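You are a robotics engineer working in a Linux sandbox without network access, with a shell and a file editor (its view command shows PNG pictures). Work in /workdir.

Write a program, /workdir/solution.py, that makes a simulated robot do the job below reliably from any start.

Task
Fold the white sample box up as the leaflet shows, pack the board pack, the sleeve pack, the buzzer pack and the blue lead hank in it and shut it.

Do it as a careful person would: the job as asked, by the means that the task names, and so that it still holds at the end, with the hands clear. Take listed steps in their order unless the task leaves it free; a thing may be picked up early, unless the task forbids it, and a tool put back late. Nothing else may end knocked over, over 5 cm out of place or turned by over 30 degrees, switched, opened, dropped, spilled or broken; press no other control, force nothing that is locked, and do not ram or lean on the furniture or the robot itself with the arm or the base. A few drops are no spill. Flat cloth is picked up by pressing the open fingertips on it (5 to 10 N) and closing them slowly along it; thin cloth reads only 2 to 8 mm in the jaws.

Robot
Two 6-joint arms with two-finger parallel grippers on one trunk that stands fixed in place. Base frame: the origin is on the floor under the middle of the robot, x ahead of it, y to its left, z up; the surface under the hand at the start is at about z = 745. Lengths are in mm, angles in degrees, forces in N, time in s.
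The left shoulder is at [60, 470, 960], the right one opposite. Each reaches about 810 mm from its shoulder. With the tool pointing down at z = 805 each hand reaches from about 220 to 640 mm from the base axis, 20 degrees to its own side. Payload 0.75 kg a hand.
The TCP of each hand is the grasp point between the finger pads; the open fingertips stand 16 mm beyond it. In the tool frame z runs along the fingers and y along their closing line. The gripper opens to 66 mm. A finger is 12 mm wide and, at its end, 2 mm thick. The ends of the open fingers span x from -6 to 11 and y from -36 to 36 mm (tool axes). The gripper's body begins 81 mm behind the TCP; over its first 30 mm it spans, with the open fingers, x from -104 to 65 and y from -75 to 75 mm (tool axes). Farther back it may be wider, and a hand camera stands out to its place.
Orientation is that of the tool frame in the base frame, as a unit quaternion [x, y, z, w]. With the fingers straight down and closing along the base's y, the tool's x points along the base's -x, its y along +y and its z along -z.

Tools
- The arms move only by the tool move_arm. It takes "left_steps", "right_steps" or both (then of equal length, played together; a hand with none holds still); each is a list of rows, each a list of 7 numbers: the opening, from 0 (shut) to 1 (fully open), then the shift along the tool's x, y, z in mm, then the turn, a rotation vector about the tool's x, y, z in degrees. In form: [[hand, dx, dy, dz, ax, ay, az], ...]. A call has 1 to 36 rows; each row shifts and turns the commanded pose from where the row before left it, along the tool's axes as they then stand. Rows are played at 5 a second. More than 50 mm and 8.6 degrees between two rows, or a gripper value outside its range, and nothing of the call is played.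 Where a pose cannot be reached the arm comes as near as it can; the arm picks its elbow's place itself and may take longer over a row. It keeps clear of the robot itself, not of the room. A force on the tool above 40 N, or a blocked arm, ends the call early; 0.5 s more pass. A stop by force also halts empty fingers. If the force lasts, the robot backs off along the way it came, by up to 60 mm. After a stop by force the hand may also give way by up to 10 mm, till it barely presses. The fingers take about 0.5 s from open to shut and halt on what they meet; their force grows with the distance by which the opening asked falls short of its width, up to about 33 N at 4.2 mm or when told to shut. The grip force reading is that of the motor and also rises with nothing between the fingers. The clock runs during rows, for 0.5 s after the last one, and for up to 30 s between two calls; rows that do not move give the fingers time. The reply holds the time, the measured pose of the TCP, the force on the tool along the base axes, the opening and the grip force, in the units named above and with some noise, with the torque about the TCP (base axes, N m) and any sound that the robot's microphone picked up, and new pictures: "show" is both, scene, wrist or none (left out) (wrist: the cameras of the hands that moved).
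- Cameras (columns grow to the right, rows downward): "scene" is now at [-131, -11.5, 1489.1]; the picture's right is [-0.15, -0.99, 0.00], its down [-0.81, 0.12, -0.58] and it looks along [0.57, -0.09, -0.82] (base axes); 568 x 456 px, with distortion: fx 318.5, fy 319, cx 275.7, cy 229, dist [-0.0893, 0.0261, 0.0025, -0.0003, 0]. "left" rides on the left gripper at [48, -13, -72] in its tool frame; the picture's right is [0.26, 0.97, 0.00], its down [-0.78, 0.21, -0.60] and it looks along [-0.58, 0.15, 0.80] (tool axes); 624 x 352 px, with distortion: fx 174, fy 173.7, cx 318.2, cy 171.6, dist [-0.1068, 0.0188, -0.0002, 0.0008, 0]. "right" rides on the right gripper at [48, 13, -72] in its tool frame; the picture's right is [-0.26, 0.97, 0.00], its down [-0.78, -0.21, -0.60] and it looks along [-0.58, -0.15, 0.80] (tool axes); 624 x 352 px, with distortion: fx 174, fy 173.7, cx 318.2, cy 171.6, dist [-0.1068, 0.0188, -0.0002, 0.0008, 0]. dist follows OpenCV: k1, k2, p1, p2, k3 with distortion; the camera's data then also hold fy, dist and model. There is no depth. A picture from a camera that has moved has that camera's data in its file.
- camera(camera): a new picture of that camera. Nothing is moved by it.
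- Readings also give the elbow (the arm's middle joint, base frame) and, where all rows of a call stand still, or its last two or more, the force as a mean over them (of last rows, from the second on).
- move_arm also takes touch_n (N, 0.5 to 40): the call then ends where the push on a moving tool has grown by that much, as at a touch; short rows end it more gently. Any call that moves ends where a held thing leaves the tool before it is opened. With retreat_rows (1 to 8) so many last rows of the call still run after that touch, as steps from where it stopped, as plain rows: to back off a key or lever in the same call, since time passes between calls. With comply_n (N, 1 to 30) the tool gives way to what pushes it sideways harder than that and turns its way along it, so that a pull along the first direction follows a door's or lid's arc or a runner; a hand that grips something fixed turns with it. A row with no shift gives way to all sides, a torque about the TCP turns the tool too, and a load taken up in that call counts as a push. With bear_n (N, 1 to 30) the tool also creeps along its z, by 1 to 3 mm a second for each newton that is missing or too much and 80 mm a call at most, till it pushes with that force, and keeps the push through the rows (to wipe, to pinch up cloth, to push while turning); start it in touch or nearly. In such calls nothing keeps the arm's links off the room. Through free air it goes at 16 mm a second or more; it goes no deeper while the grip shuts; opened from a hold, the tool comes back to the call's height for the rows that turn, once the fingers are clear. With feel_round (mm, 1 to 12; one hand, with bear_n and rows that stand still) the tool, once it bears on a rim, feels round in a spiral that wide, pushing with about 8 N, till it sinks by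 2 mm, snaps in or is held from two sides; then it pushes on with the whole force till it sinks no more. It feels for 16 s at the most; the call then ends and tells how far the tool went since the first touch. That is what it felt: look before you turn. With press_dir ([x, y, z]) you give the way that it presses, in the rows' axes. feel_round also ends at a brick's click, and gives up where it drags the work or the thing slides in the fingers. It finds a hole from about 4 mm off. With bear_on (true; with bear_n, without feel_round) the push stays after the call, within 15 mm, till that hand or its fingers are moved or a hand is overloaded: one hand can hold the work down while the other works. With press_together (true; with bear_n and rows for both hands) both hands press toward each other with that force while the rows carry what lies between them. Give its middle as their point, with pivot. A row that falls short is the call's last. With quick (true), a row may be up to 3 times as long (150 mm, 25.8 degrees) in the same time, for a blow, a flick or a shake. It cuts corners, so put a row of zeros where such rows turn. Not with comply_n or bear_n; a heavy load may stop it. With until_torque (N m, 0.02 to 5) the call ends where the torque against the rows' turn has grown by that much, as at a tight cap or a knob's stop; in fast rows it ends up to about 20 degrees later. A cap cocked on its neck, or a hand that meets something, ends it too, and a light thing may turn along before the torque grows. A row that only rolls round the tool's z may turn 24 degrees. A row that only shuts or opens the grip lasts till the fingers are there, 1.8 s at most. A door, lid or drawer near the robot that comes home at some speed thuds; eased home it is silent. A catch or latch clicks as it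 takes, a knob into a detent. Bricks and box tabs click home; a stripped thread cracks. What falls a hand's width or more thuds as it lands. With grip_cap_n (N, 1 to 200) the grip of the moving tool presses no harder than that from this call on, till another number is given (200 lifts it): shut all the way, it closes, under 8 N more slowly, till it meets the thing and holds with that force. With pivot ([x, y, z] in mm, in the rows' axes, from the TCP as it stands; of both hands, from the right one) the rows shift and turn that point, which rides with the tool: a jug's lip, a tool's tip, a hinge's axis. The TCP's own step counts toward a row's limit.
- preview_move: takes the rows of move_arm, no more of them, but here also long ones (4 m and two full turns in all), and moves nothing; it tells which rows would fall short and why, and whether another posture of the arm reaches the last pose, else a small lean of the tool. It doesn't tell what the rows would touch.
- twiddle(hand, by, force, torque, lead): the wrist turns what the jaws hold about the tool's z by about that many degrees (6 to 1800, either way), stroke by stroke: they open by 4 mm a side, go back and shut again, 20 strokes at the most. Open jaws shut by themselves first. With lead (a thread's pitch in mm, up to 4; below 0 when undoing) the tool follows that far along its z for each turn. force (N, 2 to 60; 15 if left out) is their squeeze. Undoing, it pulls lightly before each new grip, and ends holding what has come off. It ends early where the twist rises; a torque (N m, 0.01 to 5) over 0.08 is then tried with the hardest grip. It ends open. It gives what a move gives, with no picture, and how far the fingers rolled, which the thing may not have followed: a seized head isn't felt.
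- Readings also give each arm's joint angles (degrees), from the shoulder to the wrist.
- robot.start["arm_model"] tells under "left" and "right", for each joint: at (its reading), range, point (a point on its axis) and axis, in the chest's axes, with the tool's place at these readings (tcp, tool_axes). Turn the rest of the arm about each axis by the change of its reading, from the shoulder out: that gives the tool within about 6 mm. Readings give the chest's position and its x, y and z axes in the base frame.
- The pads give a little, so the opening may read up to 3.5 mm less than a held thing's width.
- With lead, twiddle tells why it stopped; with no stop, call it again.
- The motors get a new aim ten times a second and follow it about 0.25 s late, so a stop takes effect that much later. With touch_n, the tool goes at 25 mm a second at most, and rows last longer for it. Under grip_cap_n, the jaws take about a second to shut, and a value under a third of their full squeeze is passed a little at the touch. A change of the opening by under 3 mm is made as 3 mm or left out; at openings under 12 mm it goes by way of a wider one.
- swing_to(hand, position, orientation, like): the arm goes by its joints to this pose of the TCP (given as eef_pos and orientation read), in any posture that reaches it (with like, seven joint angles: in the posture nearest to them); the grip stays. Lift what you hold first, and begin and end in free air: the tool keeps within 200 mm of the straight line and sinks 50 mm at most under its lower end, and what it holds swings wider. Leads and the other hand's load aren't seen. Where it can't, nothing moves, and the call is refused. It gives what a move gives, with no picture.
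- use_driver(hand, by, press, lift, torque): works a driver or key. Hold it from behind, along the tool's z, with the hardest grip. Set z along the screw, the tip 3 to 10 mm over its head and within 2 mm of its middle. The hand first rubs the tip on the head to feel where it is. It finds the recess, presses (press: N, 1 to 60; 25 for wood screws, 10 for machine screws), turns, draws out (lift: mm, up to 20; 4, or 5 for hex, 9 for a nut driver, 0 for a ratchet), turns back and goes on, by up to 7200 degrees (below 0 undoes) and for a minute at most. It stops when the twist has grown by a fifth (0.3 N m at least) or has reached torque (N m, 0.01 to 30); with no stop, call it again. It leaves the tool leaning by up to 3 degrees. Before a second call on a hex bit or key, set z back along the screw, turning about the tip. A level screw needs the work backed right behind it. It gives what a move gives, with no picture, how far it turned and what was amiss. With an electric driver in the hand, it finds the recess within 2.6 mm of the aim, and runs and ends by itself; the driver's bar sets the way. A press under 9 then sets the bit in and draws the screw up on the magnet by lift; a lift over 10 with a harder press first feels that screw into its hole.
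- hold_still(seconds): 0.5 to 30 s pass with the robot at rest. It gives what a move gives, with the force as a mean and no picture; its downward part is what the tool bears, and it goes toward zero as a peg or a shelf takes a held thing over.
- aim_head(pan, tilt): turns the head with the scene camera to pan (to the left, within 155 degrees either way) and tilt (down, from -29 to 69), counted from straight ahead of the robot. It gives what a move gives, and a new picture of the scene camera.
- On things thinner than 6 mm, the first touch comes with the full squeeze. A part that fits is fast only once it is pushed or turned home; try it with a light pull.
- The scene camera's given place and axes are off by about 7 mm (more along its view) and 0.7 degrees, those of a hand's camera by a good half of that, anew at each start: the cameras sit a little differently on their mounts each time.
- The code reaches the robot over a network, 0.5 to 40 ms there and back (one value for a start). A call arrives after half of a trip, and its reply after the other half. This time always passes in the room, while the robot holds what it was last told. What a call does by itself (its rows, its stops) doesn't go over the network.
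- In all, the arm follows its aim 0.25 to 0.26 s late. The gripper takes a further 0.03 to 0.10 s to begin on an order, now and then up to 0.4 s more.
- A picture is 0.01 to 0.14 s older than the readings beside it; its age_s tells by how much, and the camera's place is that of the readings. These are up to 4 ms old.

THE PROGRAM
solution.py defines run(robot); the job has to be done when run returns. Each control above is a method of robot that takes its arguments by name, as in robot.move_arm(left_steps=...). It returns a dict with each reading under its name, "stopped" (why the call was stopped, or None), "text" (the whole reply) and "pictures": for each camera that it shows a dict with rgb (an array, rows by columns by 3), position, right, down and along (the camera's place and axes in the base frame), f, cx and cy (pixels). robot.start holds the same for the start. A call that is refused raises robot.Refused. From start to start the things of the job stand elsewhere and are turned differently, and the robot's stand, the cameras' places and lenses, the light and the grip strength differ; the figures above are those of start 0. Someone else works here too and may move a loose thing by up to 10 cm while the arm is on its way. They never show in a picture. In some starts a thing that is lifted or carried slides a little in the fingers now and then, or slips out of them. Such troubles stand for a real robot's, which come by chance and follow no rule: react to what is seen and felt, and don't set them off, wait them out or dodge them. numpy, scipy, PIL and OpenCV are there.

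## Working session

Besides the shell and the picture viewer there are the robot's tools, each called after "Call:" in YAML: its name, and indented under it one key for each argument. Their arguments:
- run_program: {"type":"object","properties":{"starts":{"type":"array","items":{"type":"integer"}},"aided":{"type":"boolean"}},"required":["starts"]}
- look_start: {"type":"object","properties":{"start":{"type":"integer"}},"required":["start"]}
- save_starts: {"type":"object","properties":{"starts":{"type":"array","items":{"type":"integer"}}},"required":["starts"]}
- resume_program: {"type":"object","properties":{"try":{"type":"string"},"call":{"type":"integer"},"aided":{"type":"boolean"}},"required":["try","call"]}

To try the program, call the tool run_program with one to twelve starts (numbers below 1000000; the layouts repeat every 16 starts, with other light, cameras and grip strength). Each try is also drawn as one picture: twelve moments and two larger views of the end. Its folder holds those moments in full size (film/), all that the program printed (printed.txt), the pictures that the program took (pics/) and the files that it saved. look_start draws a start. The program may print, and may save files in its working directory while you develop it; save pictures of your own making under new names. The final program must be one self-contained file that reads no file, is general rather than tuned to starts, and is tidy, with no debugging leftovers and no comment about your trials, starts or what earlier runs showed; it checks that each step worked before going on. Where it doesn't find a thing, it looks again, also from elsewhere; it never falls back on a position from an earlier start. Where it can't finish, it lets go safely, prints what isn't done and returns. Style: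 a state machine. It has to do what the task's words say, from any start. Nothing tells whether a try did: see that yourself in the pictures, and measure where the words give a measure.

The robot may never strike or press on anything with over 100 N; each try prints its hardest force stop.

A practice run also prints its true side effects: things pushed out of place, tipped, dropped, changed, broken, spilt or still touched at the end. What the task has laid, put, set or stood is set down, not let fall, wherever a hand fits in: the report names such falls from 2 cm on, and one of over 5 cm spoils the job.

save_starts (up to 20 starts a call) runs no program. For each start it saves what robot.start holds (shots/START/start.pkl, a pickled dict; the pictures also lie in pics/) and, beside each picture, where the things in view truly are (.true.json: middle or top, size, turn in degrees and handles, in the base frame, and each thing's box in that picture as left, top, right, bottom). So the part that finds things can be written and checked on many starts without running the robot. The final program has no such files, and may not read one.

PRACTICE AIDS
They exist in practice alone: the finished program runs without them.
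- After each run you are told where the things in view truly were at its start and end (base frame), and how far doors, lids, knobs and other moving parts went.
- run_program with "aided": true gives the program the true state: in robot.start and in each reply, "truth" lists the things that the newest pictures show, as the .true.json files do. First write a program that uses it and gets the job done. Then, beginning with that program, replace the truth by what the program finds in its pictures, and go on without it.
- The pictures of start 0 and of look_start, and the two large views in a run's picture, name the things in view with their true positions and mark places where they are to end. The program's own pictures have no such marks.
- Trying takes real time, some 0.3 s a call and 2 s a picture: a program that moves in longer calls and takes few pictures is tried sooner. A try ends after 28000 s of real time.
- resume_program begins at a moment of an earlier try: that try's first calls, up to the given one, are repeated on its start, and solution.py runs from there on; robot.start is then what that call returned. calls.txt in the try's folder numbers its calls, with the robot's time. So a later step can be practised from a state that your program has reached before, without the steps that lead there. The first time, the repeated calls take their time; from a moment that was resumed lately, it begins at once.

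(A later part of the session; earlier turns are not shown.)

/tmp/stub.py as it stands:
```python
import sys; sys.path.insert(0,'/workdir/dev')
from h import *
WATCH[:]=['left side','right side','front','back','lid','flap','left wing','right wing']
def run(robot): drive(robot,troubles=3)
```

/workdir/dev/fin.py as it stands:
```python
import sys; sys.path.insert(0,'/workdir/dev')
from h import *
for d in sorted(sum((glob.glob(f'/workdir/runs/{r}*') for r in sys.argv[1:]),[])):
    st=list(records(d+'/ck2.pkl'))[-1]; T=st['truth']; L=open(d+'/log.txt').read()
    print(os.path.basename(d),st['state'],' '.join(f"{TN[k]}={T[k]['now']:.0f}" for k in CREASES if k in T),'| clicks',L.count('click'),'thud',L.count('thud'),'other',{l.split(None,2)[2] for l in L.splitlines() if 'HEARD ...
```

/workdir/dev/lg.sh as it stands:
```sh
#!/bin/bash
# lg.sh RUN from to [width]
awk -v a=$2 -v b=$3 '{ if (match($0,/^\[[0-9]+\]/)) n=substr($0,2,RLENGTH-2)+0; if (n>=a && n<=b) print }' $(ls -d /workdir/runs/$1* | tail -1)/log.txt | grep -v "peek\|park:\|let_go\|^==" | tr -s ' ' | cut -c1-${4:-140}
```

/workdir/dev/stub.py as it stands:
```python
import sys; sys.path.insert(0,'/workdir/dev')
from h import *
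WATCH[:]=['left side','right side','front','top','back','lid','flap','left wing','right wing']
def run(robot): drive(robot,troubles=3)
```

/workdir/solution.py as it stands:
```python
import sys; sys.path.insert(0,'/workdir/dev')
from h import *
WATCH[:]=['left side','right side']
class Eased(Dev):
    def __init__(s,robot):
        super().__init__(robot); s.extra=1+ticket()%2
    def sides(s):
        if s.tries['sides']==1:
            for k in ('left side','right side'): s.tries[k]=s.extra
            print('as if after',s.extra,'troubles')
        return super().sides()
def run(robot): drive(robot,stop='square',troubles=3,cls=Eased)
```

Call:
run_program:
  starts: [330012,410012,41201,63604,86006,130813]
  aided: true

```text
start 330012: the program ran to its end; ended at 242 s after 114 calls; force stops 1, the hardest at 40 N; side effects: none; picture: runs/095_start330012/film.png
truly, at the start (base frame, mm): white sample box middle [400.0, 238.0, 746.0], turned -30.0 degrees; board pack middle [374.0, -273.0, 755.0], turned -55.0 degrees; white sample box inside top [401.0, 239.0, 748.0], turned -30.0 degrees; sleeve pack middle [303.0, -136.0, 754.0], turned 107.0 degrees; buzzer pack middle [630.0, -167.0, 754.0], turned 74.0 degrees; blue lead hank middle [383.0, -21.0, 755.0], turned 103.0 degrees; white sample box front wall middle [347.0, 147.0, 746.0], turned to -0.0 degrees (shut 90.0, open 0.0); white sample box wall top middle [332.0, 122.0, 746.0], turned to -0.0 degrees (shut 90.0, open 0.0); white sample box left side middle [303.0, 294.0, 746.0], turned to -0.0 degrees (shut 90.0, open 0.0); white sample box left front ear middle [250.0, 204.0, 746.0], turned to -0.0 degrees (shut 90.0, open 0.0); white sample box inner wall middle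 [318.0, 98.0, 746.0], turned to -0.0 degrees (shut 90.0, open 0.0); white sample box right side middle [497.0, 181.0, 746.0], turned to 0.0 degrees (shut 90.0, open 0.0); white sample box right front ear middle [444.0, 90.0, 746.0], turned to -0.0 degrees (shut 90.0, open 0.0); white sample box back wall middle [453.0, 328.0, 746.0], turned to -0.0 degrees (shut 90.0, open 0.0); white sample box left back ear middle [356.0, 384.0, 746.0], turned to 0.0 degrees (shut 90.0, open 0.0); white sample box right back ear middle [550.0, 271.0, 746.0], turned to 0.0 degrees (shut 90.0, open 0.0)
truly, at the end (base frame, mm): white sample box middle [380.0, 204.0, 746.0], turned 0.0 degrees; board pack middle [374.0, -273.0, 755.0], turned -55.0 degrees; white sample box inside top [380.0, 205.0, 748.0], turned 0.0 degrees; sleeve pack middle [305.0, -334.0, 754.0], turned 179.0 degrees; buzzer pack middle [630.0, -167.0, 754.0], turned 74.0 degrees; blue lead hank middle [305.0, -212.0, 755.0], turned 179.0 degrees; white sample box right side middle [473.0, 203.0, 771.0], turned to 75.4 degrees (shut 90.0, open 0.0); white sample box right back ear middle [474.0, 307.0, 771.0], turned to 0.1 degrees (shut 90.0, open 0.0); white sample box right front ear middle [472.0, 98.0, 771.0], turned to 0.1 degrees (shut 90.0, open 0.0); white sample box back wall middle [381.0, 308.0, 747.0], turned to 0.0 degrees (shut 90.0, open 0.0); white sample box front wall middle [379.0, 99.0, 747.0], turned to 0.1 degrees (shut 90.0, open 0.0); white sample box wall top middle [379.0, 70.0, 747.0], turned to -0.0 degrees (shut 90.0, open 0.0); white sample box left side middle [287.0, 204.0, 771.0], turned to 74.2 degrees (shut 90.0, open 0.0); white sample box inner wall middle [379.0, 42.0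, 747.0], turned to 0.0 degrees (shut 90.0, open 0.0); white sample box left back ear middle [288.0, 309.0, 771.0], turned to 0.0 degrees (shut 90.0, open 0.0); white sample box right lid wing middle [483.0, 410.0, 747.0], turned to 0.1 degrees (shut 90.0, open 0.0)
truly, parts that move: white sample box front wall turns from 90 (shut) to 0 (open) degrees: -0 at the start, -0.2 to 0.4 on the way, 0.1 at the end; white sample box wall top turns from 90 (shut) to 0 (open) degrees: -0 at the start, -0.1 to -0 on the way, -0 at the end; white sample box left side turns from 90 (shut) to 0 (open) degrees: -0 at the start, -0 to 131 on the way, 74.2 at the end; white sample box left front ear turns from 90 (shut) to 0 (open) degrees: -0 at the start, -0.1 to -0 on the way, -0.1 at the end; white sample box inner wall turns from 90 (shut) to 0 (open) degrees: -0 at the start, -0 to -0 on the way, 0 at the end; white sample box right side turns from 90 (shut) to 0 (open) degrees: 0 at the start, 0 to 131.2 on the way, 75.4 at the end; white sample box right front ear turns from 90 (shut) to 0 (open) degrees: -0 at the start, -0 to 0.4 on the way, 0.1 at the end; white sample box back wall turns from 90 (shut) to 0 (open) degrees: -0 at the start, -0.2 to 0.2 on the way, 0 at the end
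as if after 1 troubles
TROUBLE in sides call 55: a move ended early: stopped in row 10 (left hand): the force on the tool passed its limit at 40 N (the readings are from after the stop); the commanded pose is now the measured one [1296, 1278, 1172, 828, 822]
ended at square t 242 calls 114 real 124

start 410012: the program ran to its end; ended at 269 s after 131 calls; force stops 1, the hardest at 40 N; side effects: none; picture: runs/095_start410012/film.png
truly, at the start (base frame, mm): white sample box middle [400.0, 238.0, 746.0], turned -30.0 degrees; board pack middle [374.0, -273.0, 755.0], turned -55.0 degrees; white sample box inside top [401.0, 239.0, 748.0], turned -30.0 degrees; sleeve pack middle [303.0, -136.0, 754.0], turned 107.0 degrees; buzzer pack middle [630.0, -167.0, 754.0], turned 74.0 degrees; blue lead hank middle [383.0, -21.0, 755.0], turned 103.0 degrees; white sample box inner wall middle [318.0, 98.0, 746.0], turned to -0.0 degrees (shut 90.0, open 0.0); white sample box wall top middle [332.0, 122.0, 746.0], turned to -0.0 degrees (shut 90.0, open 0.0); white sample box left front ear middle [250.0, 204.0, 746.0], turned to -0.0 degrees (shut 90.0, open 0.0); white sample box front wall middle [347.0, 147.0, 746.0], turned to -0.0 degrees (shut 90.0, open 0.0); white sample box left side middle [303.0, 294.0, 746.0], turned to -0.0 degrees (shut 90.0, open 0.0); white sample box right front ear middle [444.0, 90.0, 746.0], turned to -0.0 degrees (shut 90.0, open 0.0); white sample box right side middle [497.0, 181.0, 746.0], turned to 0.0 degrees (shut 90.0, open 0.0); white sample box left back ear middle [356.0, 384.0, 746.0], turned to 0.0 degrees (shut 90.0, open 0.0); white sample box back wall middle [453.0, 328.0, 746.0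], turned to -0.0 degrees (shut 90.0, open 0.0)
truly, at the end (base frame, mm): white sample box middle [382.0, 205.0, 747.0], turned 0.0 degrees; board pack middle [374.0, -273.0, 755.0], turned -55.0 degrees; white sample box inside top [382.0, 206.0, 748.0], turned 0.0 degrees; sleeve pack middle [306.0, -333.0, 754.0], turned 179.0 degrees; buzzer pack middle [630.0, -167.0, 754.0], turned 74.0 degrees; blue lead hank middle [304.0, -214.0, 755.0], turned -180.0 degrees; white sample box right side middle [475.0, 204.0, 771.0], turned to 74.8 degrees (shut 90.0, open 0.0); white sample box right back ear middle [475.0, 308.0, 771.0], turned to 0.3 degrees (shut 90.0, open 0.0); white sample box right front ear middle [475.0, 99.0, 771.0], turned to -0.2 degrees (shut 90.0, open 0.0); white sample box back wall middle [382.0, 309.0, 747.0], turned to -0.1 degrees (shut 90.0, open 0.0); white sample box front wall middle [381.0, 100.0, 747.0], turned to 0.4 degrees (shut 90.0, open 0.0); white sample box wall top middle [381.0, 71.0, 747.0], turned to -0.1 degrees (shut 90.0, open 0.0); white sample box left side middle [288.0, 205.0, 771.0], turned to 73.6 degrees (shut 90.0, open 0.0); white sample box right lid wing middle [484.0, 412.0, 747.0], turned to 0.2 degrees (shut 90.0, open 0.0); white sample box inner wall middle [381.0, 42.0, 747.0], turned to -0.0 degrees (shut 90.0, open 0.0); white sample box left back ear middle [289.0, 309.0, 771.0], turned to 0.0 degrees (shut 90.0, open 0.0)
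truly, parts that move: white sample box inner wall turns from 90 (shut) to 0 (open) degrees: -0 at the start, -0 to -0 on the way, -0 at the end; white sample box wall top turns from 90 (shut) to 0 (open) degrees: -0 at the start, -0.1 to -0 on the way, -0.1 at the end; white sample box left front ear turns from 90 (shut) to 0 (open) degrees: -0 at the start, -0.2 to -0 on the way, -0.2 at the end; white sample box front wall turns from 90 (shut) to 0 (open) degrees: -0 at the start, -0 to 0.5 on the way, 0.4 at the end; white sample box left side turns from 90 (shut) to 0 (open) degrees: -0 at the start, -0 to 130.1 on the way, 73.6 at the end; white sample box right front ear turns from 90 (shut) to 0 (open) degrees: -0 at the start, -0.2 to 0.4 on the way, -0.2 at the end; white sample box right side turns from 90 (shut) to 0 (open) degrees: 0 at the start, 0 to 130.2 on the way, 74.8 at the end; white sample box left back ear turns from 90 (shut) to 0 (open) degrees: 0 at the start, 0 to 0.1 on the way, 0 at the end
as if after 1 troubles
TROUBLE in sides call 55: a move ended early: stopped in row 8 (left hand): the force on the tool passed its limit at 40 N (the readings are from after the stop); the commanded pose is now the measured one [1296, 1278, 1172, 828, 822]
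TROUBLE in sides call 84: the left hand missed the left side [1296, 1274, 1193]
ended at square t 269 calls 131 real 137

start 41201: the program ran to its end; ended at 293 s after 145 calls; force stops 0; side effects: blue lead hank was let fall 3 cm into its place; picture: runs/095_start41201/film.png
truly, at the start (base frame, mm): white sample box middle [377.0, 215.0, 746.0], turned 32.0 degrees; board pack middle [427.0, -55.0, 755.0], turned -7.0 degrees; white sample box inside top [376.0, 216.0, 748.0], turned 32.0 degrees; sleeve pack middle [313.0, -139.0, 754.0], turned -118.0 degrees; buzzer pack middle [570.0, 3.0, 754.0], turned 9.0 degrees; blue lead hank middle [410.0, -147.0, 755.0], turned 127.0 degrees; white sample box left front ear middle [337.0, 67.0, 746.0], turned to -0.0 degrees (shut 90.0, open 0.0); white sample box inner wall middle [463.0, 77.0, 746.0], turned to -0.0 degrees (shut 90.0, open 0.0); white sample box wall top middle [448.0, 101.0, 746.0], turned to -0.0 degrees (shut 90.0, open 0.0); white sample box back wall middle [322.0, 304.0, 746.0], turned to -0.0 degrees (shut 90.0, open 0.0); white sample box front wall middle [432.0, 126.0, 746.0], turned to -0.0 degrees (shut 90.0, open 0.0); white sample box left side middle [282.0, 156.0, 746.0], turned to 0.0 degrees (shut 90.0, open 0.0); white sample box left back ear middle [227.0, 245.0, 746.0], turned to 0.0 degrees (shut 90.0, open 0.0); white sample box right side middle [473.0, 274.0, 746.0], turned to -0.0 degrees (shut 90.0, open 0.0); white sample box right back ear middle [418.0, 362.0, 746.0], turned to 0.0 degrees (shut 90.0, open 0.0); white sample box lid middle [270.0, 389.0, 746.0], turned to -0.0 degrees (shut 90.0, open 0.0)
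truly, at the end (base frame, mm): white sample box middle [377.0, 203.0, 747.0], turned 1.0 degrees; board pack middle [456.0, -288.0, 755.0], turned 2.0 degrees; white sample box inside top [377.0, 205.0, 748.0], turned 1.0 degrees; sleeve pack middle [353.0, -284.0, 754.0], turned 180.0 degrees; buzzer pack middle [301.0, -201.0, 754.0], turned 0.0 degrees; blue lead hank middle [418.0, -165.0, 755.0], turned 129.0 degrees; white sample box left side middle [284.0, 202.0, 771.0], turned to 75.2 degrees (shut 90.0, open 0.0); white sample box left back ear middle [282.0, 306.0, 771.0], turned to 0.1 degrees (shut 90.0, open 0.0); white sample box left front ear middle [285.0, 97.0, 771.0], turned to 0.1 degrees (shut 90.0, open 0.0); white sample box back wall middle [375.0, 308.0, 747.0], turned to -0.0 degrees (shut 90.0, open 0.0); white sample box front wall middle [378.0, 98.0, 747.0], turned to 0.3 degrees (shut 90.0, open 0.0); white sample box wall top middle [379.0, 69.0, 747.0], turned to -0.0 degrees (shut 90.0, open 0.0); white sample box right side middle [470.0, 204.0, 771.0], turned to 74.4 degrees (shut 90.0, open 0.0); white sample box inner wall middle [379.0, 41.0, 747.0], turned to -0.0 degrees (shut 90.0, open 0.0); white sample box right back ear middle [468.0, 309.0, 771.0], turned to -0.0 degrees (shut 90.0, open 0.0); white sample box right front ear middle [472.0, 99.0, 771.0], turned to -0.2 degrees (shut 90.0, open 0.0)
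truly, parts that move: white sample box left front ear turns from 90 (shut) to 0 (open) degrees: -0 at the start, -0 to 0.5 on the way, 0.1 at the end; white sample box inner wall turns from 90 (shut) to 0 (open) degrees: -0 at the start, -0 to -0 on the way, -0 at the end; white sample box wall top turns from 90 (shut) to 0 (open) degrees: -0 at the start, -0 to -0 on the way, -0 at the end; white sample box back wall turns from 90 (shut) to 0 (open) degrees: -0 at the start, -0.5 to 0.2 on the way, -0 at the end; white sample box front wall turns from 90 (shut) to 0 (open) degrees: -0 at the start, -0 to 0.5 on the way, 0.3 at the end; white sample box left side turns from 90 (shut) to 0 (open) degrees: 0 at the start, 0 to 131 on the way, 75.2 at the end; white sample box left back ear turns from 90 (shut) to 0 (open) degrees: 0 at the start, 0 to 0.2 on the way, 0.1 at the end; white sample box right side turns from 90 (shut) to 0 (open) degrees: -0 at the start, -0 to 131.1 on the way, 74.4 at the end
TROUBLE in clear call 54: a move ended early: stopped in row 6 (right hand): the held thing left the tool; the commanded pose is now the measured one [1253, 1090, 1075, 828, 822]
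as if after 2 troubles
ended at square t 293 calls 145 real 144

start 63604: the program ran to its end; ended at 256 s after 125 calls; force stops 0; side effects: none; picture: runs/095_start63604/film.png
truly, at the start (base frame, mm): white sample box middle [375.0, 219.0, 746.0], turned 20.0 degrees; board pack middle [312.0, -40.0, 755.0], turned 61.0 degrees; white sample box inside top [375.0, 220.0, 748.0], turned 20.0 degrees; sleeve pack middle [549.0, -122.0, 754.0], turned 86.0 degrees; buzzer pack middle [477.0, -52.0, 754.0], turned -164.0 degrees; blue lead hank middle [338.0, -173.0, 755.0], turned -64.0 degrees; white sample box left side middle [270.0, 180.0, 746.0], turned to 0.0 degrees (shut 90.0, open 0.0); white sample box left front ear middle [307.0, 81.0, 746.0], turned to -0.0 degrees (shut 90.0, open 0.0); white sample box front wall middle [412.0, 121.0, 746.0], turned to -0.0 degrees (shut 90.0, open 0.0); white sample box wall top middle [422.0, 93.0, 746.0], turned to -0.0 degrees (shut 90.0, open 0.0); white sample box inner wall middle [432.0, 67.0, 746.0], turned to -0.0 degrees (shut 90.0, open 0.0); white sample box left back ear middle [234.0, 277.0, 746.0], turned to 0.0 degrees (shut 90.0, open 0.0); white sample box back wall middle [339.0, 317.0, 746.0], turned to -0.0 degrees (shut 90.0, open 0.0); white sample box right side middle [480.0, 258.0, 746.0], turned to -0.0 degrees (shut 90.0, open 0.0); white sample box right front ear middle [517.0, 159.0, 746.0], turned to -0.0 degrees (shut 90.0, open 0.0); white sample box right back ear middle [444.0, 356.0, 746.0], turned to 0.0 degrees (shut 90.0, open 0.0)
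truly, at the end (base frame, mm): white sample box middle [374.0, 201.0, 747.0], turned 1.0 degrees; board pack middle [347.0, -297.0, 755.0], turned -2.0 degrees; white sample box inside top [374.0, 202.0, 748.0], turned 1.0 degrees; sleeve pack middle [431.0, -201.0, 754.0], turned -1.0 degrees; buzzer pack middle [442.0, -297.0, 754.0], turned -179.0 degrees; blue lead hank middle [338.0, -173.0, 755.0], turned -64.0 degrees; white sample box left side middle [280.0, 200.0, 771.0], turned to 74.5 degrees (shut 90.0, open 0.0); white sample box left back ear middle [279.0, 304.0, 771.0], turned to 0.1 degrees (shut 90.0, open 0.0); white sample box left front ear middle [282.0, 95.0, 771.0], turned to 0.2 degrees (shut 90.0, open 0.0); white sample box back wall middle [373.0, 305.0, 747.0], turned to -0.0 degrees (shut 90.0, open 0.0); white sample box front wall middle [375.0, 96.0, 747.0], turned to 0.1 degrees (shut 90.0, open 0.0); white sample box wall top middle [375.0, 67.0, 747.0], turned to 0.0 degrees (shut 90.0, open 0.0); white sample box right side middle [468.0, 202.0, 771.0], turned to 73.1 degrees (shut 90.0, open 0.0); white sample box inner wall middle [376.0, 39.0, 747.0], turned to 0.0 degrees (shut 90.0, open 0.0); white sample box right back ear middle [467.0, 306.0, 771.0], turned to 0.0 degrees (shut 90.0, open 0.0); white sample box left lid wing middle [270.0, 407.0, 747.0], turned to 0.6 degrees (shut 90.0, open 0.0)
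truly, parts that move: white sample box left side turns from 90 (shut) to 0 (open) degrees: 0 at the start, 0 to 129.7 on the way, 74.5 at the end; white sample box left front ear turns from 90 (shut) to 0 (open) degrees: -0 at the start, -0 to 0.4 on the way, 0.2 at the end; white sample box front wall turns from 90 (shut) to 0 (open) degrees: -0 at the start, -0 to 0.7 on the way, 0.1 at the end; white sample box wall top turns from 90 (shut) to 0 (open) degrees: -0 at the start, -0 to 0.1 on the way, 0 at the end; white sample box inner wall turns from 90 (shut) to 0 (open) degrees: -0 at the start, -0 to 0.1 on the way, 0 at the end; white sample box left back ear turns from 90 (shut) to 0 (open) degrees: 0 at the start, 0 to 0.2 on the way, 0.1 at the end; white sample box back wall turns from 90 (shut) to 0 (open) degrees: -0 at the start, -0.6 to 0.3 on the way, -0 at the end; white sample box right side turns from 90 (shut) to 0 (open) degrees: -0 at the start, -0 to 130 on the way, 73.1 at the end
as if after 1 troubles
ended at square t 256 calls 125 real 136

start 86006: the program ran to its end; ended at 278 s after 133 calls; force stops 0; side effects: none; picture: runs/095_start86006/film.png
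truly, at the start (base frame, mm): white sample box middle [463.0, 254.0, 746.0], turned 30.0 degrees; board pack middle [422.0, -187.0, 755.0], turned -51.0 degrees; white sample box inside top [462.0, 255.0, 748.0], turned 30.0 degrees; sleeve pack middle [350.0, -21.0, 754.0], turned 14.0 degrees; buzzer pack middle [475.0, -27.0, 754.0], turned -137.0 degrees; blue lead hank middle [601.0, -42.0, 755.0], turned -11.0 degrees; white sample box left side middle [366.0, 197.0, 746.0], turned to 0.0 degrees (shut 90.0, open 0.0); white sample box left front ear middle [419.0, 107.0, 746.0], turned to -0.0 degrees (shut 90.0, open 0.0); white sample box left back ear middle [314.0, 287.0, 746.0], turned to 0.0 degrees (shut 90.0, open 0.0); white sample box front wall middle [516.0, 163.0, 746.0], turned to -0.0 degrees (shut 90.0, open 0.0); white sample box wall top middle [530.0, 139.0, 746.0], turned to -0.0 degrees (shut 90.0, open 0.0); white sample box back wall middle [410.0, 344.0, 746.0], turned to -0.0 degrees (shut 90.0, open 0.0); white sample box inner wall middle [545.0, 114.0, 746.0], turned to -0.0 degrees (shut 90.0, open 0.0); white sample box left lid wing middle [270.0, 382.0, 746.0], turned to 0.0 degrees (shut 90.0, open 0.0); white sample box right side middle [560.0, 311.0, 746.0], turned to -0.0 degrees (shut 90.0, open 0.0); white sample box lid middle [360.0, 430.0, 746.0], turned to -0.0 degrees (shut 90.0, open 0.0)
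truly, at the end (base frame, mm): white sample box middle [376.0, 204.0, 746.0], turned 1.0 degrees; board pack middle [422.0, -187.0, 755.0], turned -51.0 degrees; white sample box inside top [376.0, 206.0, 748.0], turned 1.0 degrees; sleeve pack middle [357.0, -272.0, 754.0], turned 2.0 degrees; buzzer pack middle [471.0, -275.0, 754.0], turned -178.0 degrees; blue lead hank middle [518.0, -184.0, 755.0], turned 2.0 degrees; white sample box right side middle [470.0, 207.0, 771.0], turned to 73.4 degrees (shut 90.0, open 0.0); white sample box right back ear middle [467.0, 311.0, 771.0], turned to 0.6 degrees (shut 90.0, open 0.0); white sample box right front ear middle [472.0, 102.0, 771.0], turned to 0.1 degrees (shut 90.0, open 0.0); white sample box back wall middle [374.0, 309.0, 746.0], turned to -0.0 degrees (shut 90.0, open 0.0); white sample box front wall middle [379.0, 99.0, 747.0], turned to 0.1 degrees (shut 90.0, open 0.0); white sample box wall top middle [379.0, 71.0, 747.0], turned to -0.1 degrees (shut 90.0, open 0.0); white sample box left side middle [282.0, 202.0, 771.0], turned to 73.6 degrees (shut 90.0, open 0.0); white sample box left back ear middle [280.0, 306.0, 771.0], turned to 0.2 degrees (shut 90.0, open 0.0); white sample box right lid wing middle [473.0, 414.0, 747.0], turned to 0.1 degrees (shut 90.0, open 0.0); white sample box inner wall middle [380.0, 42.0, 747.0], turned to 0.0 degrees (shut 90.0, open 0.0)
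truly, parts that move: white sample box left side turns from 90 (shut) to 0 (open) degrees: 0 at the start, 0 to 130.4 on the way, 73.6 at the end; white sample box left front ear turns from 90 (shut) to 0 (open) degrees: -0 at the start, -0 to 0.4 on the way, 0.1 at the end; white sample box left back ear turns from 90 (shut) to 0 (open) degrees: 0 at the start, 0 to 0.3 on the way, 0.2 at the end; white sample box front wall turns from 90 (shut) to 0 (open) degrees: -0 at the start, -0.2 to 0.6 on the way, 0.1 at the end; white sample box wall top turns from 90 (shut) to 0 (open) degrees: -0 at the start, -0.1 to -0 on the way, -0.1 at the end; white sample box back wall turns from 90 (shut) to 0 (open) degrees: -0 at the start, -0.6 to 0.1 on the way, -0 at the end; white sample box inner wall turns from 90 (shut) to 0 (open) degrees: -0 at the start, -0 to -0 on the way, 0 at the end; white sample box left lid wing turns from 90 (shut) to 0 (open) degrees: 0 at the start, 0 to 0.2 on the way, 0.2 at the end
as if after 2 troubles
ended at square t 278 calls 133 real 147

start 130813: the program ran to its end; ended at 311 s after 149 calls; force stops 0; side effects: none; picture: runs/095_start130813/film.png
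truly, at the start (base frame, mm): white sample box middle [486.0, 340.0, 746.0], turned 13.0 degrees; board pack middle [460.0, -228.0, 755.0], turned 62.0 degrees; white sample box inside top [486.0, 341.0, 748.0], turned 13.0 degrees; sleeve pack middle [437.0, 85.0, 754.0], turned 168.0 degrees; buzzer pack middle [609.0, -79.0, 754.0], turned 88.0 degrees; blue lead hank middle [470.0, -88.0, 755.0], turned -127.0 degrees; white sample box left front ear middle [401.0, 212.0, 746.0], turned to -0.0 degrees (shut 90.0, open 0.0); white sample box left side middle [377.0, 314.0, 746.0], turned to 0.0 degrees (shut 90.0, open 0.0); white sample box front wall middle [510.0, 238.0, 746.0], turned to -0.0 degrees (shut 90.0, open 0.0); white sample box wall top middle [517.0, 210.0, 746.0], turned to -0.0 degrees (shut 90.0, open 0.0); white sample box left back ear middle [353.0, 416.0, 746.0], turned to 0.0 degrees (shut 90.0, open 0.0); white sample box inner wall middle [523.0, 182.0, 746.0], turned to -0.0 degrees (shut 90.0, open 0.0); white sample box back wall middle [462.0, 442.0, 746.0], turned to -0.0 degrees (shut 90.0, open 0.0); white sample box right front ear middle [619.0, 263.0, 746.0], turned to -0.0 degrees (shut 90.0, open 0.0); white sample box right side middle [595.0, 366.0, 746.0], turned to -0.0 degrees (shut 90.0, open 0.0); white sample box left lid wing middle [339.0, 518.0, 746.0], turned to 0.0 degrees (shut 90.0, open 0.0)
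truly, at the end (base frame, mm): white sample box middle [413.0, 199.0, 747.0], turned 0.0 degrees; board pack middle [460.0, -228.0, 755.0], turned 62.0 degrees; white sample box inside top [413.0, 200.0, 748.0], turned 0.0 degrees; sleeve pack middle [539.0, -181.0, 754.0], turned 180.0 degrees; buzzer pack middle [522.0, -293.0, 754.0], turned -1.0 degrees; blue lead hank middle [395.0, -295.0, 755.0], turned 180.0 degrees; white sample box right side middle [507.0, 199.0, 771.0], turned to 74.5 degrees (shut 90.0, open 0.0); white sample box right back ear middle [506.0, 303.0, 771.0], turned to 0.3 degrees (shut 90.0, open 0.0); white sample box right front ear middle [507.0, 94.0, 771.0], turned to 0.2 degrees (shut 90.0, open 0.0); white sample box back wall middle [413.0, 303.0, 747.0], turned to -0.1 degrees (shut 90.0, open 0.0); white sample box front wall middle [414.0, 94.0, 747.0], turned to 0.3 degrees (shut 90.0, open 0.0); white sample box wall top middle [414.0, 65.0, 747.0], turned to 0.0 degrees (shut 90.0, open 0.0); white sample box left side middle [319.0, 198.0, 771.0], turned to 73.0 degrees (shut 90.0, open 0.0); white sample box inner wall middle [414.0, 37.0, 747.0], turned to -0.0 degrees (shut 90.0, open 0.0); white sample box right lid wing middle [514.0, 407.0, 747.0], turned to 0.3 degrees (shut 90.0, open 0.0); white sample box left back ear middle [319.0, 303.0, 771.0], turned to 0.2 degrees (shut 90.0, open 0.0)
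truly, parts that move: white sample box left front ear turns from 90 (shut) to 0 (open) degrees: -0 at the start, -0 to 0.4 on the way, 0.2 at the end; white sample box left side turns from 90 (shut) to 0 (open) degrees: 0 at the start, 0 to 129.3 on the way, 73 at the end; white sample box front wall turns from 90 (shut) to 0 (open) degrees: -0 at the start, -0.2 to 0.7 on the way, 0.3 at the end; white sample box wall top turns from 90 (shut) to 0 (open) degrees: -0 at the start, -0 to 0.1 on the way, 0 at the end; white sample box left back ear turns from 90 (shut) to 0 (open) degrees: 0 at the start, 0 to 0.3 on the way, 0.2 at the end; white sample box inner wall turns from 90 (shut) to 0 (open) degrees: -0 at the start, -0 to -0 on the way, -0 at the end; white sample box back wall turns from 90 (shut) to 0 (open) degrees: -0 at the start, -0.4 to 0.2 on the way, -0.1 at the end; white sample box right front ear turns from 90 (shut) to 0 (open) degrees: -0 at the start, -0 to 0.3 on the way, 0.2 at the end
as if after 2 troubles
ended at square t 311 calls 149 real 158
```

```bash
cd /workdir && cp dev/built_ctx14a.py solution.py; dev/lg.sh 095_start41201 48 68 150 | cut -c1-135; echo ....; dev/lg.sh 095_start410012 52 102 110 | grep -v "SEE scene"; echo ....; dev/lg.sh 095_start330012 52 80 110 | grep -v "SEE scene"; grep CAL runs/095_start410012/log.txt runs/095_start330012/log.txt | tr -s ' ' | cut -c1-250
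```

```text
[48] set_down:1085 r [-283.4 -413. 35.7] lag [-2.3 0.6 0.3] o 46.4 F 9 
[49] pick:1048 r [-162.3 -320.8 85.3] lag [-3.1 -0.7 -0.2] o 65.5 F 16 
 blue l on_table 0.59 at [ 409. -149.] 130 err [-1. -2.] 4 tilt 0 z 755.0
[51] grasp:1025 r [-164.3 -326. 35.9] lag [ 0.6 -0.5 0.1] o 65.5 F 6 
[52] grasp:1026 r [-164.5 -326.6 4.5] lag [ 0.8 0.1 -0.4] o 65.5 F 7 
[53] grasp:1028 r [-166.1 -327.4 2.3] lag [2.4 0.8 1.8] o 35.3 F 8 
[54] hover:1075 r [-175.5 -372.5 28.4] lag [0. 0. 0.] o 0.0 F 5 
TROUBLE in clear call 54: a move ended early: stopped in row 6 (right hand): the held thing left the tool; the commanded pose is now th
[64] step:1810 SEE scene (235, 4) [377.7 215.1 31.6] err [ 0.3 0.3 -0.2] 
[66] clear:1244 SEE scene (234, 3) [377.7 215.1 31.6] err [ 0.3 0.3 -0.2] 
 board on_table 0.46 at [425. -53.] 0 err [-2. 2.] 7 tilt 0 z 755.0
 buzzer on_table 0.29 at [570. 2.] 7 err [ 0. -1.] -2 tilt 0 z 754.0
 blue l on_table 0.56 at [ 415. -165.5] 128 err [-3. -0.5] -1 tilt 0 z 755.0
 sleeve on_table 0.76 at [ 352.5 -283. ] 0 err [-0.5 1. ] 0 tilt 0 z 754.0
[67] pick:1048 r [-103.6 -253.5 80.5] lag [3.6 0.2 4.6] o 65.9 F 22 
 board on_table 0.58 at [424.5 -55. ] 171 err [-2.5 0. ] -2 tilt 0 z 755.0
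....
[52] raise_side:1268 l [-77.3 9.2 58.7] lag [ 0.8 0.8 -0.7] o 66.0 F 8 
[53] raise_side:1269 SEE left (132, 3) [397.8 238.2 -30.2] err [-2.4 0.6 0.1] ls=1/-0
[54] stroke:1171 l [-76.3 10.3 15.2] lag [ 0.3 -0.3 -0.2] o 66.0 F 7 
[55] stroke:1172 l [-77.9 10.9 5.7] lag [0. 0. 0.] o 64.0 F 4 
TROUBLE in sides call 55: a move ended early: stopped in row 8 (left hand): the force on the tool passed its l
[68] raise_side:1268 l [-76. 10.9 60.4] lag [-0.5 -0.9 -2.4] o 64.8 F 8 
[69] raise_side:1269 SEE left (127, 4) [397.3 238.6 -30.2] err [-2.5 0.6 0.3] ls=1/0
[70] stroke:1171 l [-75.8 10. 15.9] lag [-0.2 0. -0.9] o 64.8 F 9 
[71] stroke:1172 l [-77.8 11.2 5.4] lag [ 2.8 -1.2 -2.4] o 60.2 F 32 
[72] stroke:1179 l [-68.5 10.3 6.2] lag [-6.3 -0.3 -1.6] o 51.2 F 32 ls=58
[73] stroke:1182 l [-79.5 11. 17.9] lag [-1. -1. -0.6] o 66.0 F 13 ls=26
[74] raise_side:1268 l [-75.9 10.7 59. ] lag [-0.6 -0.7 -1. ] o 66.0 F 15 ls=26
[75] raise_side:1269 SEE left (126, 2) [396.5 239. -30.6] err [-3.3 0.4 0.4] ls=25/26
[76] stroke:1171 l [-69.1 10.3 15.7] lag [-1.9 -0.3 -0.7] o 66.0 F 8 ls=26
[77] stroke:1172 l [-73.1 11.2 5.4] lag [ 3.1 -1.2 -2.4] o 63.6 F 35 ls=26
[78] stroke:1179 l [-55.9 9.7 7. ] lag [-10.6 0.3 -2.5] o 41.2 F 24 ls=98
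[79] stroke:1182 l [-79.2 10.5 17.8] lag [-1.3 -0.5 -0.4] o 66.0 F 13 ls=48
[80] raise_side:1268 l [-77.4 10.2 57.7] lag [ 0.9 -0.2 0.3] o 66.0 F 13 ls=48
[81] raise_side:1269 SEE left (118, 3) [383.9 248.9 -30.5] err [-2.5 0.1 0.3] ls=47/48
[82] fold_over:1188 l [-74.7 11. 15.6] lag [-1.8 -1. -0.6] o 66.0 F 7 ls=48
[83] fold_over:1189 l [-75.2 11.4 5.8] lag [-1.3 -1.4 -2.8] o 65.8 F 16 ls=48
[84] fold_over:1190 l [-87.8 10. 5.5] lag [ 3.7 -0. -2.5] o 6.4 F 31 ls=92
TROUBLE in sides call 84: the left hand missed the left side [1296, 1274, 1193]
[97] raise_side:1268 l [-76.9 9.2 58.5] lag [ 0.4 0.8 -0.5] o 65.8 F 7 ls=50
[98] raise_side:1269 SEE left (139, 3) [404.4 241.1 -30.2] err [-2.4 0.5 0.1] ls=49/50
[99] fold_over:1188 l [-76. 10.7 15.8] lag [-0.5 -0.7 -0.8] o 65.8 F 7 ls=50
[100] fold_over:1189 l [-75.8 11.4 5.6] lag [-0.7 -1.4 -2.6] o 65.0 F 18 ls=50
[101] fold_over:1190 l [-89.2 10.4 5.7] lag [ 5.1 -0.4 -2.7] o 2.0 F 33 ls=91
[102] fold_over:1195 l [-81.2 9.2 6.4] lag [-3.3 0.8 -2. ] o 2.0 F 28 ls=130
....
[52] raise_side:1268 l [-77.5 11.2 57.2] lag [ 1. -1.2 0.8] o 65.9 F 7 
[53] raise_side:1269 SEE left (130, 3) [397.3 236.9 -30.1] err [-2.9 -0.7 0.2] ls=1/-0
[54] stroke:1171 l [-76.3 10.1 14.6] lag [ 0.3 -0.1 0.4] o 65.9 F 7 
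[55] stroke:1172 l [-79. 9.3 5.8] lag [0. 0. 0.] o 61.1 F 0 
TROUBLE in sides call 55: a move ended early: stopped in row 10 (left hand): the force on the tool passed its 
[68] raise_side:1268 l [-74.3 10.6 58. ] lag [-2.2 -0.6 -0. ] o 64.0 F 7 
[69] raise_side:1269 SEE left (130, 2) [395.7 238. -30.1] err [-3.1 -0.4 0.2] ls=1/0
[70] stroke:1171 l [-75.1 9.1 12.9] lag [-0.9 0.9 2.1] o 64.0 F 8 
[71] stroke:1172 l [-77.5 8.5 5.6] lag [ 2.5 1.5 -2.6] o 58.4 F 32 
[72] stroke:1179 l [-67.5 10. 6.4] lag [-9. 0. -1.8] o 52.5 F 28 ls=58
[73] stroke:1182 l [-81.5 11.4 17.7] lag [ 1. -1.4 -0.4] o 65.5 F 14 ls=24
[74] raise_side:1268 l [-76.7 10.1 57. ] lag [ 0.2 -0.1 1. ] o 65.5 F 13 ls=24
[75] raise_side:1269 SEE left (123, 4) [394.8 241.6 -30. ] err [-3.2 -1. 0.2] ls=24/24
[76] stroke:1171 l [-70.3 10.4 15.9] lag [-1.2 -0.4 -0.9] o 65.5 F 7 ls=24
[77] stroke:1172 l [-73.4 11.2 5.5] lag [ 2.9 -1.2 -2.5] o 63.8 F 35 ls=24
[78] stroke:1179 l [-59.1 9.5 6.5] lag [-7.6 0.5 -1.9] o 42.4 F 29 ls=95
[79] stroke:1182 l [-81.1 10.2 17. ] lag [ 0.6 -0.2 0.3] o 65.9 F 14 ls=46
[80] raise_side:1268 l [-76.8 10.5 57.6] lag [ 0.3 -0.5 0.4] o 65.9 F 14 ls=46
runs/095_start410012/log.txt:[14] calibrate:1234 CAL [(151, 8), (214, 3), (130, 2), (110, 3), (133, 2)] [-0.5 -0.4 0. 3.8 0.3 -0.1] [ 2.4 0.2 -7.2] z -0.1 glare [0.] [397.8 232.5 -30.2] err [-2.4 -5.1 0.1] 
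runs/095_start410012/log.txt:[25] calibrate:1234 CAL [(221, 7), (104, 3), (244, 7), (115, 5), (152, 3)] [-1.4 -0.5 0.7 3.4 1.2 -2.7] [2.7 0. 3.3] z 0.0 glare [0.1] [397.1 236.9 -30.1] err [-3.1 -0.7 0.2] 
runs/095_start330012/log.txt:[14] calibrate:1234 CAL [(137, 7), (217, 4), (131, 2), (110, 1), (133, 0)] [-0.4 -0.5 0. 3.8 0.3 -0. ] [ 0.3 -1.9 -6.1] z -0.0 glare [-0.] [396.9 231.4 -30.3] err [-3.3 -6.2 0. ] 
runs/095_start330012/log.txt:[25] calibrate:1234 CAL [(215, 5), (94, 2), (230, 6), (132, 4), (152, 3)] [-1.4 -0.4 0.6 3.4 1.2 -3.3] [-0.6 3.7 9.1] z 0.1 glare [0.1] [397.1 237.1 -30. ] err [-3.1 -0.5 0.2] 
```

```bash
cd /workdir && cp dev/stub.py solution.py; grep "^==" runs/095_start41201/log.txt | tail -3
```

```text
== clear: call 65 t=130
== sides: call 91 t=185
== square: call 145 t=293
```

Call:
resume_program:
  try: "095_start41201"
  call: 145
  aided: true

```text
start 41201: the program ran to its end; ended at 942 s after 251 calls; force stops 0; side effects: none; picture: runs/096_start41201/film.png
truly, at the start (base frame, mm): white sample box middle [377.0, 215.0, 746.0], turned 32.0 degrees; board pack middle [427.0, -55.0, 755.0], turned -7.0 degrees; white sample box inside top [376.0, 216.0, 748.0], turned 32.0 degrees; sleeve pack middle [313.0, -139.0, 754.0], turned -118.0 degrees; buzzer pack middle [570.0, 3.0, 754.0], turned 9.0 degrees; blue lead hank middle [410.0, -147.0, 755.0], turned 127.0 degrees; white sample box left front ear middle [337.0, 67.0, 746.0], turned to -0.0 degrees (shut 90.0, open 0.0); white sample box inner wall middle [463.0, 77.0, 746.0], turned to -0.0 degrees (shut 90.0, open 0.0); white sample box wall top middle [448.0, 101.0, 746.0], turned to -0.0 degrees (shut 90.0, open 0.0); white sample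 box back wall middle [322.0, 304.0, 746.0], turned to -0.0 degrees (shut 90.0, open 0.0); white sample box front wall middle [432.0, 126.0, 746.0], turned to -0.0 degrees (shut 90.0, open 0.0); white sample box left side middle [282.0, 156.0, 746.0], turned to 0.0 degrees (shut 90.0, open 0.0); white sample box left back ear middle [227.0, 245.0, 746.0], turned to 0.0 degrees (shut 90.0, open 0.0); white sample box right side middle [473.0, 274.0, 746.0], turned to -0.0 degrees (shut 90.0, open 0.0); white sample box right back ear middle [418.0, 362.0, 746.0], turned to 0.0 degrees (shut 90.0, open 0.0); white sample box lid middle [270.0, 389.0, 746.0], turned to -0.0 degrees (shut 90.0, open 0.0)
truly, at the end (base frame, mm): white sample box middle [376.0, -19.0, 746.0], turned 0.0 degrees; white sample box inside top [376.0, -17.0, 748.0], turned 0.0 degrees; white sample box wall top middle [376.0, -95.0, 798.0], turned to 90.5 degrees (shut 90.0, open 0.0); white sample box front wall middle [376.0, -98.0, 772.0], turned to 89.4 degrees (shut 90.0, open 0.0); white sample box inner wall middle [376.0, -91.0, 772.0], turned to 88.7 degrees (shut 90.0, open 0.0); white sample box lid flap middle [376.0, -87.0, 772.0], turned to 86.5 degrees (shut 90.0, open 0.0); white sample box left back ear middle [318.0, 57.0, 772.0], turned to 89.5 degrees (shut 90.0, open 0.0); white sample box back wall middle [377.0, 61.0, 772.0], turned to 88.5 degrees (shut 90.0, open 0.0)
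truly, parts that move: white sample box left front ear turns from 90 (shut) to 0 (open) degrees: -0 at the start, -60.1 to 142.5 on the way, 89.6 at the end; white sample box inner wall turns from 90 (shut) to 0 (open) degrees: -0 at the start, -0 to 111.2 on the way, 88.7 at the end; white sample box wall top turns from 90 (shut) to 0 (open) degrees: -0 at the start, -0.2 to 90.9 on the way, 90.5 at the end; white sample box back wall turns from 90 (shut) to 0 (open) degrees: -0 at the start, -0.5 to 90.5 on the way, 88.5 at the end; white sample box front wall turns from 90 (shut) to 0 (open) degrees: -0 at the start, -2.9 to 90 on the way, 89.4 at the end; white sample box left side turns from 90 (shut) to 0 (open) degrees: 0 at the start, 0 to 155.1 on the way, 89.5 at the end; white sample box left back ear turns from 90 (shut) to 0 (open) degrees: 0 at the start, -60.1 to 143.6 on the way, 89.5 at the end; white sample box right side turns from 90 (shut) to 0 (open) degrees: -0 at the start, -0 to 149.3 on the way, 89.6 at the end
TROUBLE in fill call 310: a move ended early: stopped in row 5 (right hand): the held thing left the tool; the commanded pose is now the measured one [1724, 1688, 1075, 828, 822]
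ended at finished t 942 calls 396 real 375
```

```bash
cd /workdir && cp dev/built_ctx14a.py solution.py; dev/lg.sh 096_start41201 300 385 120 | grep -v "SEE" | sed -E 's/ ls[?]?=.*//' | cut -c1-110; python3 dev/fin.py 096
```

```text
[300] seat:1660 r [ -0.3 -71.1 63.9] lag [0.3 1.1 2.1] o 14.4 F 6
[301] seat:1663 r [ 0.4 -69.5 88.8] lag [-0.4 -0.5 1.2] o 14.4 F 8
[305] pick:1048 r [ 81.2 -274.4 84.6] lag [-0.1 -0.8 0.4] o 65.9 F 12
 board on_table 0.62 at [ 453. -287.] 0 err [-3. 1.] -2 tilt 0 z 755.0
[307] grasp:1025 r [ 78.9 -273.1 36.7] lag [ 0.2 -1.1 -0.8] o 65.9 F 7
[308] grasp:1026 r [ 78.9 -273.1 5.6] lag [ 0.2 -1. -1.6] o 65.9 F 6
[309] grasp:1028 r [ 78.7 -273.5 4.2] lag [ 0.4 -0.7 -0.2] o 41.0 F 9
[310] hover:1075 r [ 75.1 -261.9 66.9] lag [0. 0. 0.] o 2.2 F 6
TROUBLE in fill call 310: a move ended early: stopped in row 5 (right hand): the held thing left the tool; the
[324] fallen_in:1707 r [ 54.5 -5.6 102.7] lag [-4.5 0.6 -2.7] o 65.9 F 29
 board in_box 0.00 NONE [416.8 45.5] 36 err [-28.2 330.5] 38 tilt 0 z 755.0
[326] fallen_in:1707 r [-16.3 -6. 100.2] lag [-3.7 1. -0.2] o 65.9 F 25
 board in_box 0.00 NONE [ 255.7 -131.9] 0 err [-189.3 153.1] 2 tilt 0 z 755.0
 board on_table 0.66 at [ 445. -285.5] 0 err [ 0. -0.5] 2 tilt 0 z 755.0
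 buzzer on_table 0.57 at [ 300. -200.5] 0 err [-1. 0.5] 0 tilt 0 z 754.0
 blue l on_table 0.55 at [ 415. -165.5] 128 err [-3. -0.5] -1 tilt 0 z 755.0
 sleeve on_table 0.76 at [ 352.5 -283. ] 0 err [-0.5 1. ] 0 tilt 0 z 754.0
[330] pick:1048 r [ 69.1 -275.2 82.7] lag [0.3 1.5 2.3] o 65.9 F 12
 board on_table 0.59 at [ 443. -284.5] 176 err [-2. 0.5] -2 tilt 0 z 755.0
[332] grasp:1025 r [ 66.8 -272.7 35.4] lag [0.6 0.1 0.6] o 65.9 F 7
[333] grasp:1026 r [ 64.7 -272.1 4.2] lag [ 2.7 -0.5 -0.3] o 65.9 F 5
[334] grasp:1028 r [ 63.7 -272.4 2.5] lag [ 3.7 -0.2 1.4] o 41.0 F 5
[335] hover:1075 r [31.3 31.8 66.3] lag [ 0.7 -1.8 1.6] o 41.0 F 4
[337] set_down:1082 r [31.2 30.9 16.6] lag [ 1.6 -0.1 0.3] o 41.0 F 7
[338] set_down:1083 r [35.8 30.8 3.1] lag [-1.3 -0. 1.7] o 41.0 F 23
[339] set_down:1085 r [33.9 31.6 75. ] lag [-1. -0.7 0.9] o 49.0 F 8
 board in_box 0.73 at [410.3 17.3] 0 err [-1.7 -0.7] 0 tilt 0 z 758.0
[341] pick:1048 r [ -24.3 -269.4 86.6] lag [-0.2 -0.8 -1.6] o 65.9 F 13
 sleeve on_table 0.54 at [ 350.5 -283.5] 0 err [-2.5 0.5] 0 tilt 0 z 754.0
[343] grasp:1025 r [ -27.8 -269.3 34.3] lag [ 1.3 -1.4 1.7] o 65.9 F 5
[344] grasp:1026 r [ -27.6 -268.8 3.2] lag [ 1. -1.8 0.8] o 65.9 F 5
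[345] grasp:1028 r [ -27.9 -269.8 1.5] lag [ 1.4 -0.9 2.5] o 38.5 F 4
[346] hover:1075 r [-39.9 29.5 64.2] lag [2.9 0.5 1.8] o 38.5 F 24
[348] set_down:1082 r [-38.4 29.8 15.2] lag [ 2.2 0.4 -0.2] o 38.5 F 7
[349] set_down:1083 r [-33.8 31.1 2.4] lag [-0.2 -0.5 0.6] o 38.5 F 7
[350] set_down:1085 r [-37. 29.3 75.3] lag [ 0.8 0.8 -1.3] o 46.4 F 7
 sleeve in_box 0.74 at [342. 18.9] 0 err [ 0. -0.1] 0 tilt 0 z 757.0
[352] pick:1048 r [ -72.2 -184.6 87.9] lag [-2.4 -3.4 -3. ] o 65.5 F 14
 buzzer on_table 0.72 at [ 299.5 -201. ] 0 err [-1.5 0. ] 0 tilt 0 z 754.0
[354] grasp:1025 r [ -75.4 -188.9 37.9] lag [ 0.2 0.4 -2. ] o 65.5 F 6
[355] grasp:1026 r [ -75.6 -189.7 3.9] lag [0.4 1.2 0. ] o 65.5 F 7
[356] grasp:1028 r [ -76.2 -188.9 3.3] lag [1. 0.3 0.7] o 35.3 F 9
[357] hover:1075 r [ 35.4 -24.4 65.5] lag [ 1.6 -0.6 0.5] o 35.3 F 23
[359] set_down:1082 r [ 35.5 -25.4 14.1] lag [2.4 0.9 0.9] o 35.3 F 7
[360] set_down:1083 r [ 39.7 -25.7 3.3] lag [ 0.7 2. -0.3] o 35.3 F 12
[361] set_down:1085 r [ 38.1 -25.8 73.7] lag [-0.1 1.3 0.3] o 43.2 F 8
 buzzer in_box 0.65 at [413.2 -40. ] 0 err [-0.8 0. ] 0 tilt 0 z 757.0
[363] pick:1048 r [ 39.9 -151.9 84.1] lag [2.1 1.2 0.8] o 65.9 F 18
 blue l on_table 0.58 at [ 416. -166.] 130 err [-2. -1.] 2 tilt 0 z 755.0
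[365] grasp:1025 r [ 43. -153.4 35.5] lag [0. 2.2 0.4] o 65.9 F 6
[366] grasp:1026 r [ 43.4 -152.9 2.2] lag [-0.3 1.7 1.8] o 65.9 F 4
[367] grasp:1028 r [ 43. -152.6 1.2] lag [0. 1.4 2.8] o 35.3 F 7
[368] hover:1075 r [-33.2 -24.5 64.5] lag [ 0.2 -0.5 1.5] o 35.3 F 17
[370] set_down:1082 r [-34.6 -25.8 14.4] lag [1.8 0.1 0.6] o 35.3 F 5
[371] set_down:1083 r [-32.9 -24.9 2.7] lag [ 1.8 -0.6 0.3] o 35.3 F 17
[372] set_down:1085 r [-32.9 -23.7 74.3] lag [-0. -2. -0.3] o 43.2 F 8
 blue l in_box 0.42 at [340.3 -40.8] 0 err [-0.7 -1.8] 1 tilt 0 z 758.0
[376] shut:1744 r [ -1.6 -108.9 73.8] lag [ 1.6 -1.1 1.2] o 0.0 F 14
[378] shut:1745 r [ -2.4 -82.5 37.2] lag [2.4 0.5 0.8] o 0.0 F 12
[380] shut:1749 l [ -0.7 292.8 67.1] lag [ 0.7 -1.3 -1.4] o 65.9 F 11
[381] shut:1750 l [ 0.3 173.9 34.6] lag [-0.3 0.2 0.6] o 65.9 F 12
[382] shut:1753 l [-3.8 58.2 52.4] lag [3.8 0.6 6. ] o 65.9 F 4
[383] shut:1757 l [-1. 56.5 49.8] lag [ 1. -1.3 5.1] o 65.9 F 12
[384] shut:1760 r [ -1.5 -72.5 101.6] lag [ 1.5 2. -1.1] o 65.9 F 18
[385] shut:1762 l [ 1.7 78.8 48.3] lag [-1.7 -1.8 -2.3] o 0.0 F 13
096_start41201 finished fw=89 top=90 in=89 bw=88 lid=93 flap=86 rs=90 rbe=90 rfe=90 rw=92 ls=90 lbe=90 lfe=90 lw=92 | clicks 2 thud 0 other set()
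```

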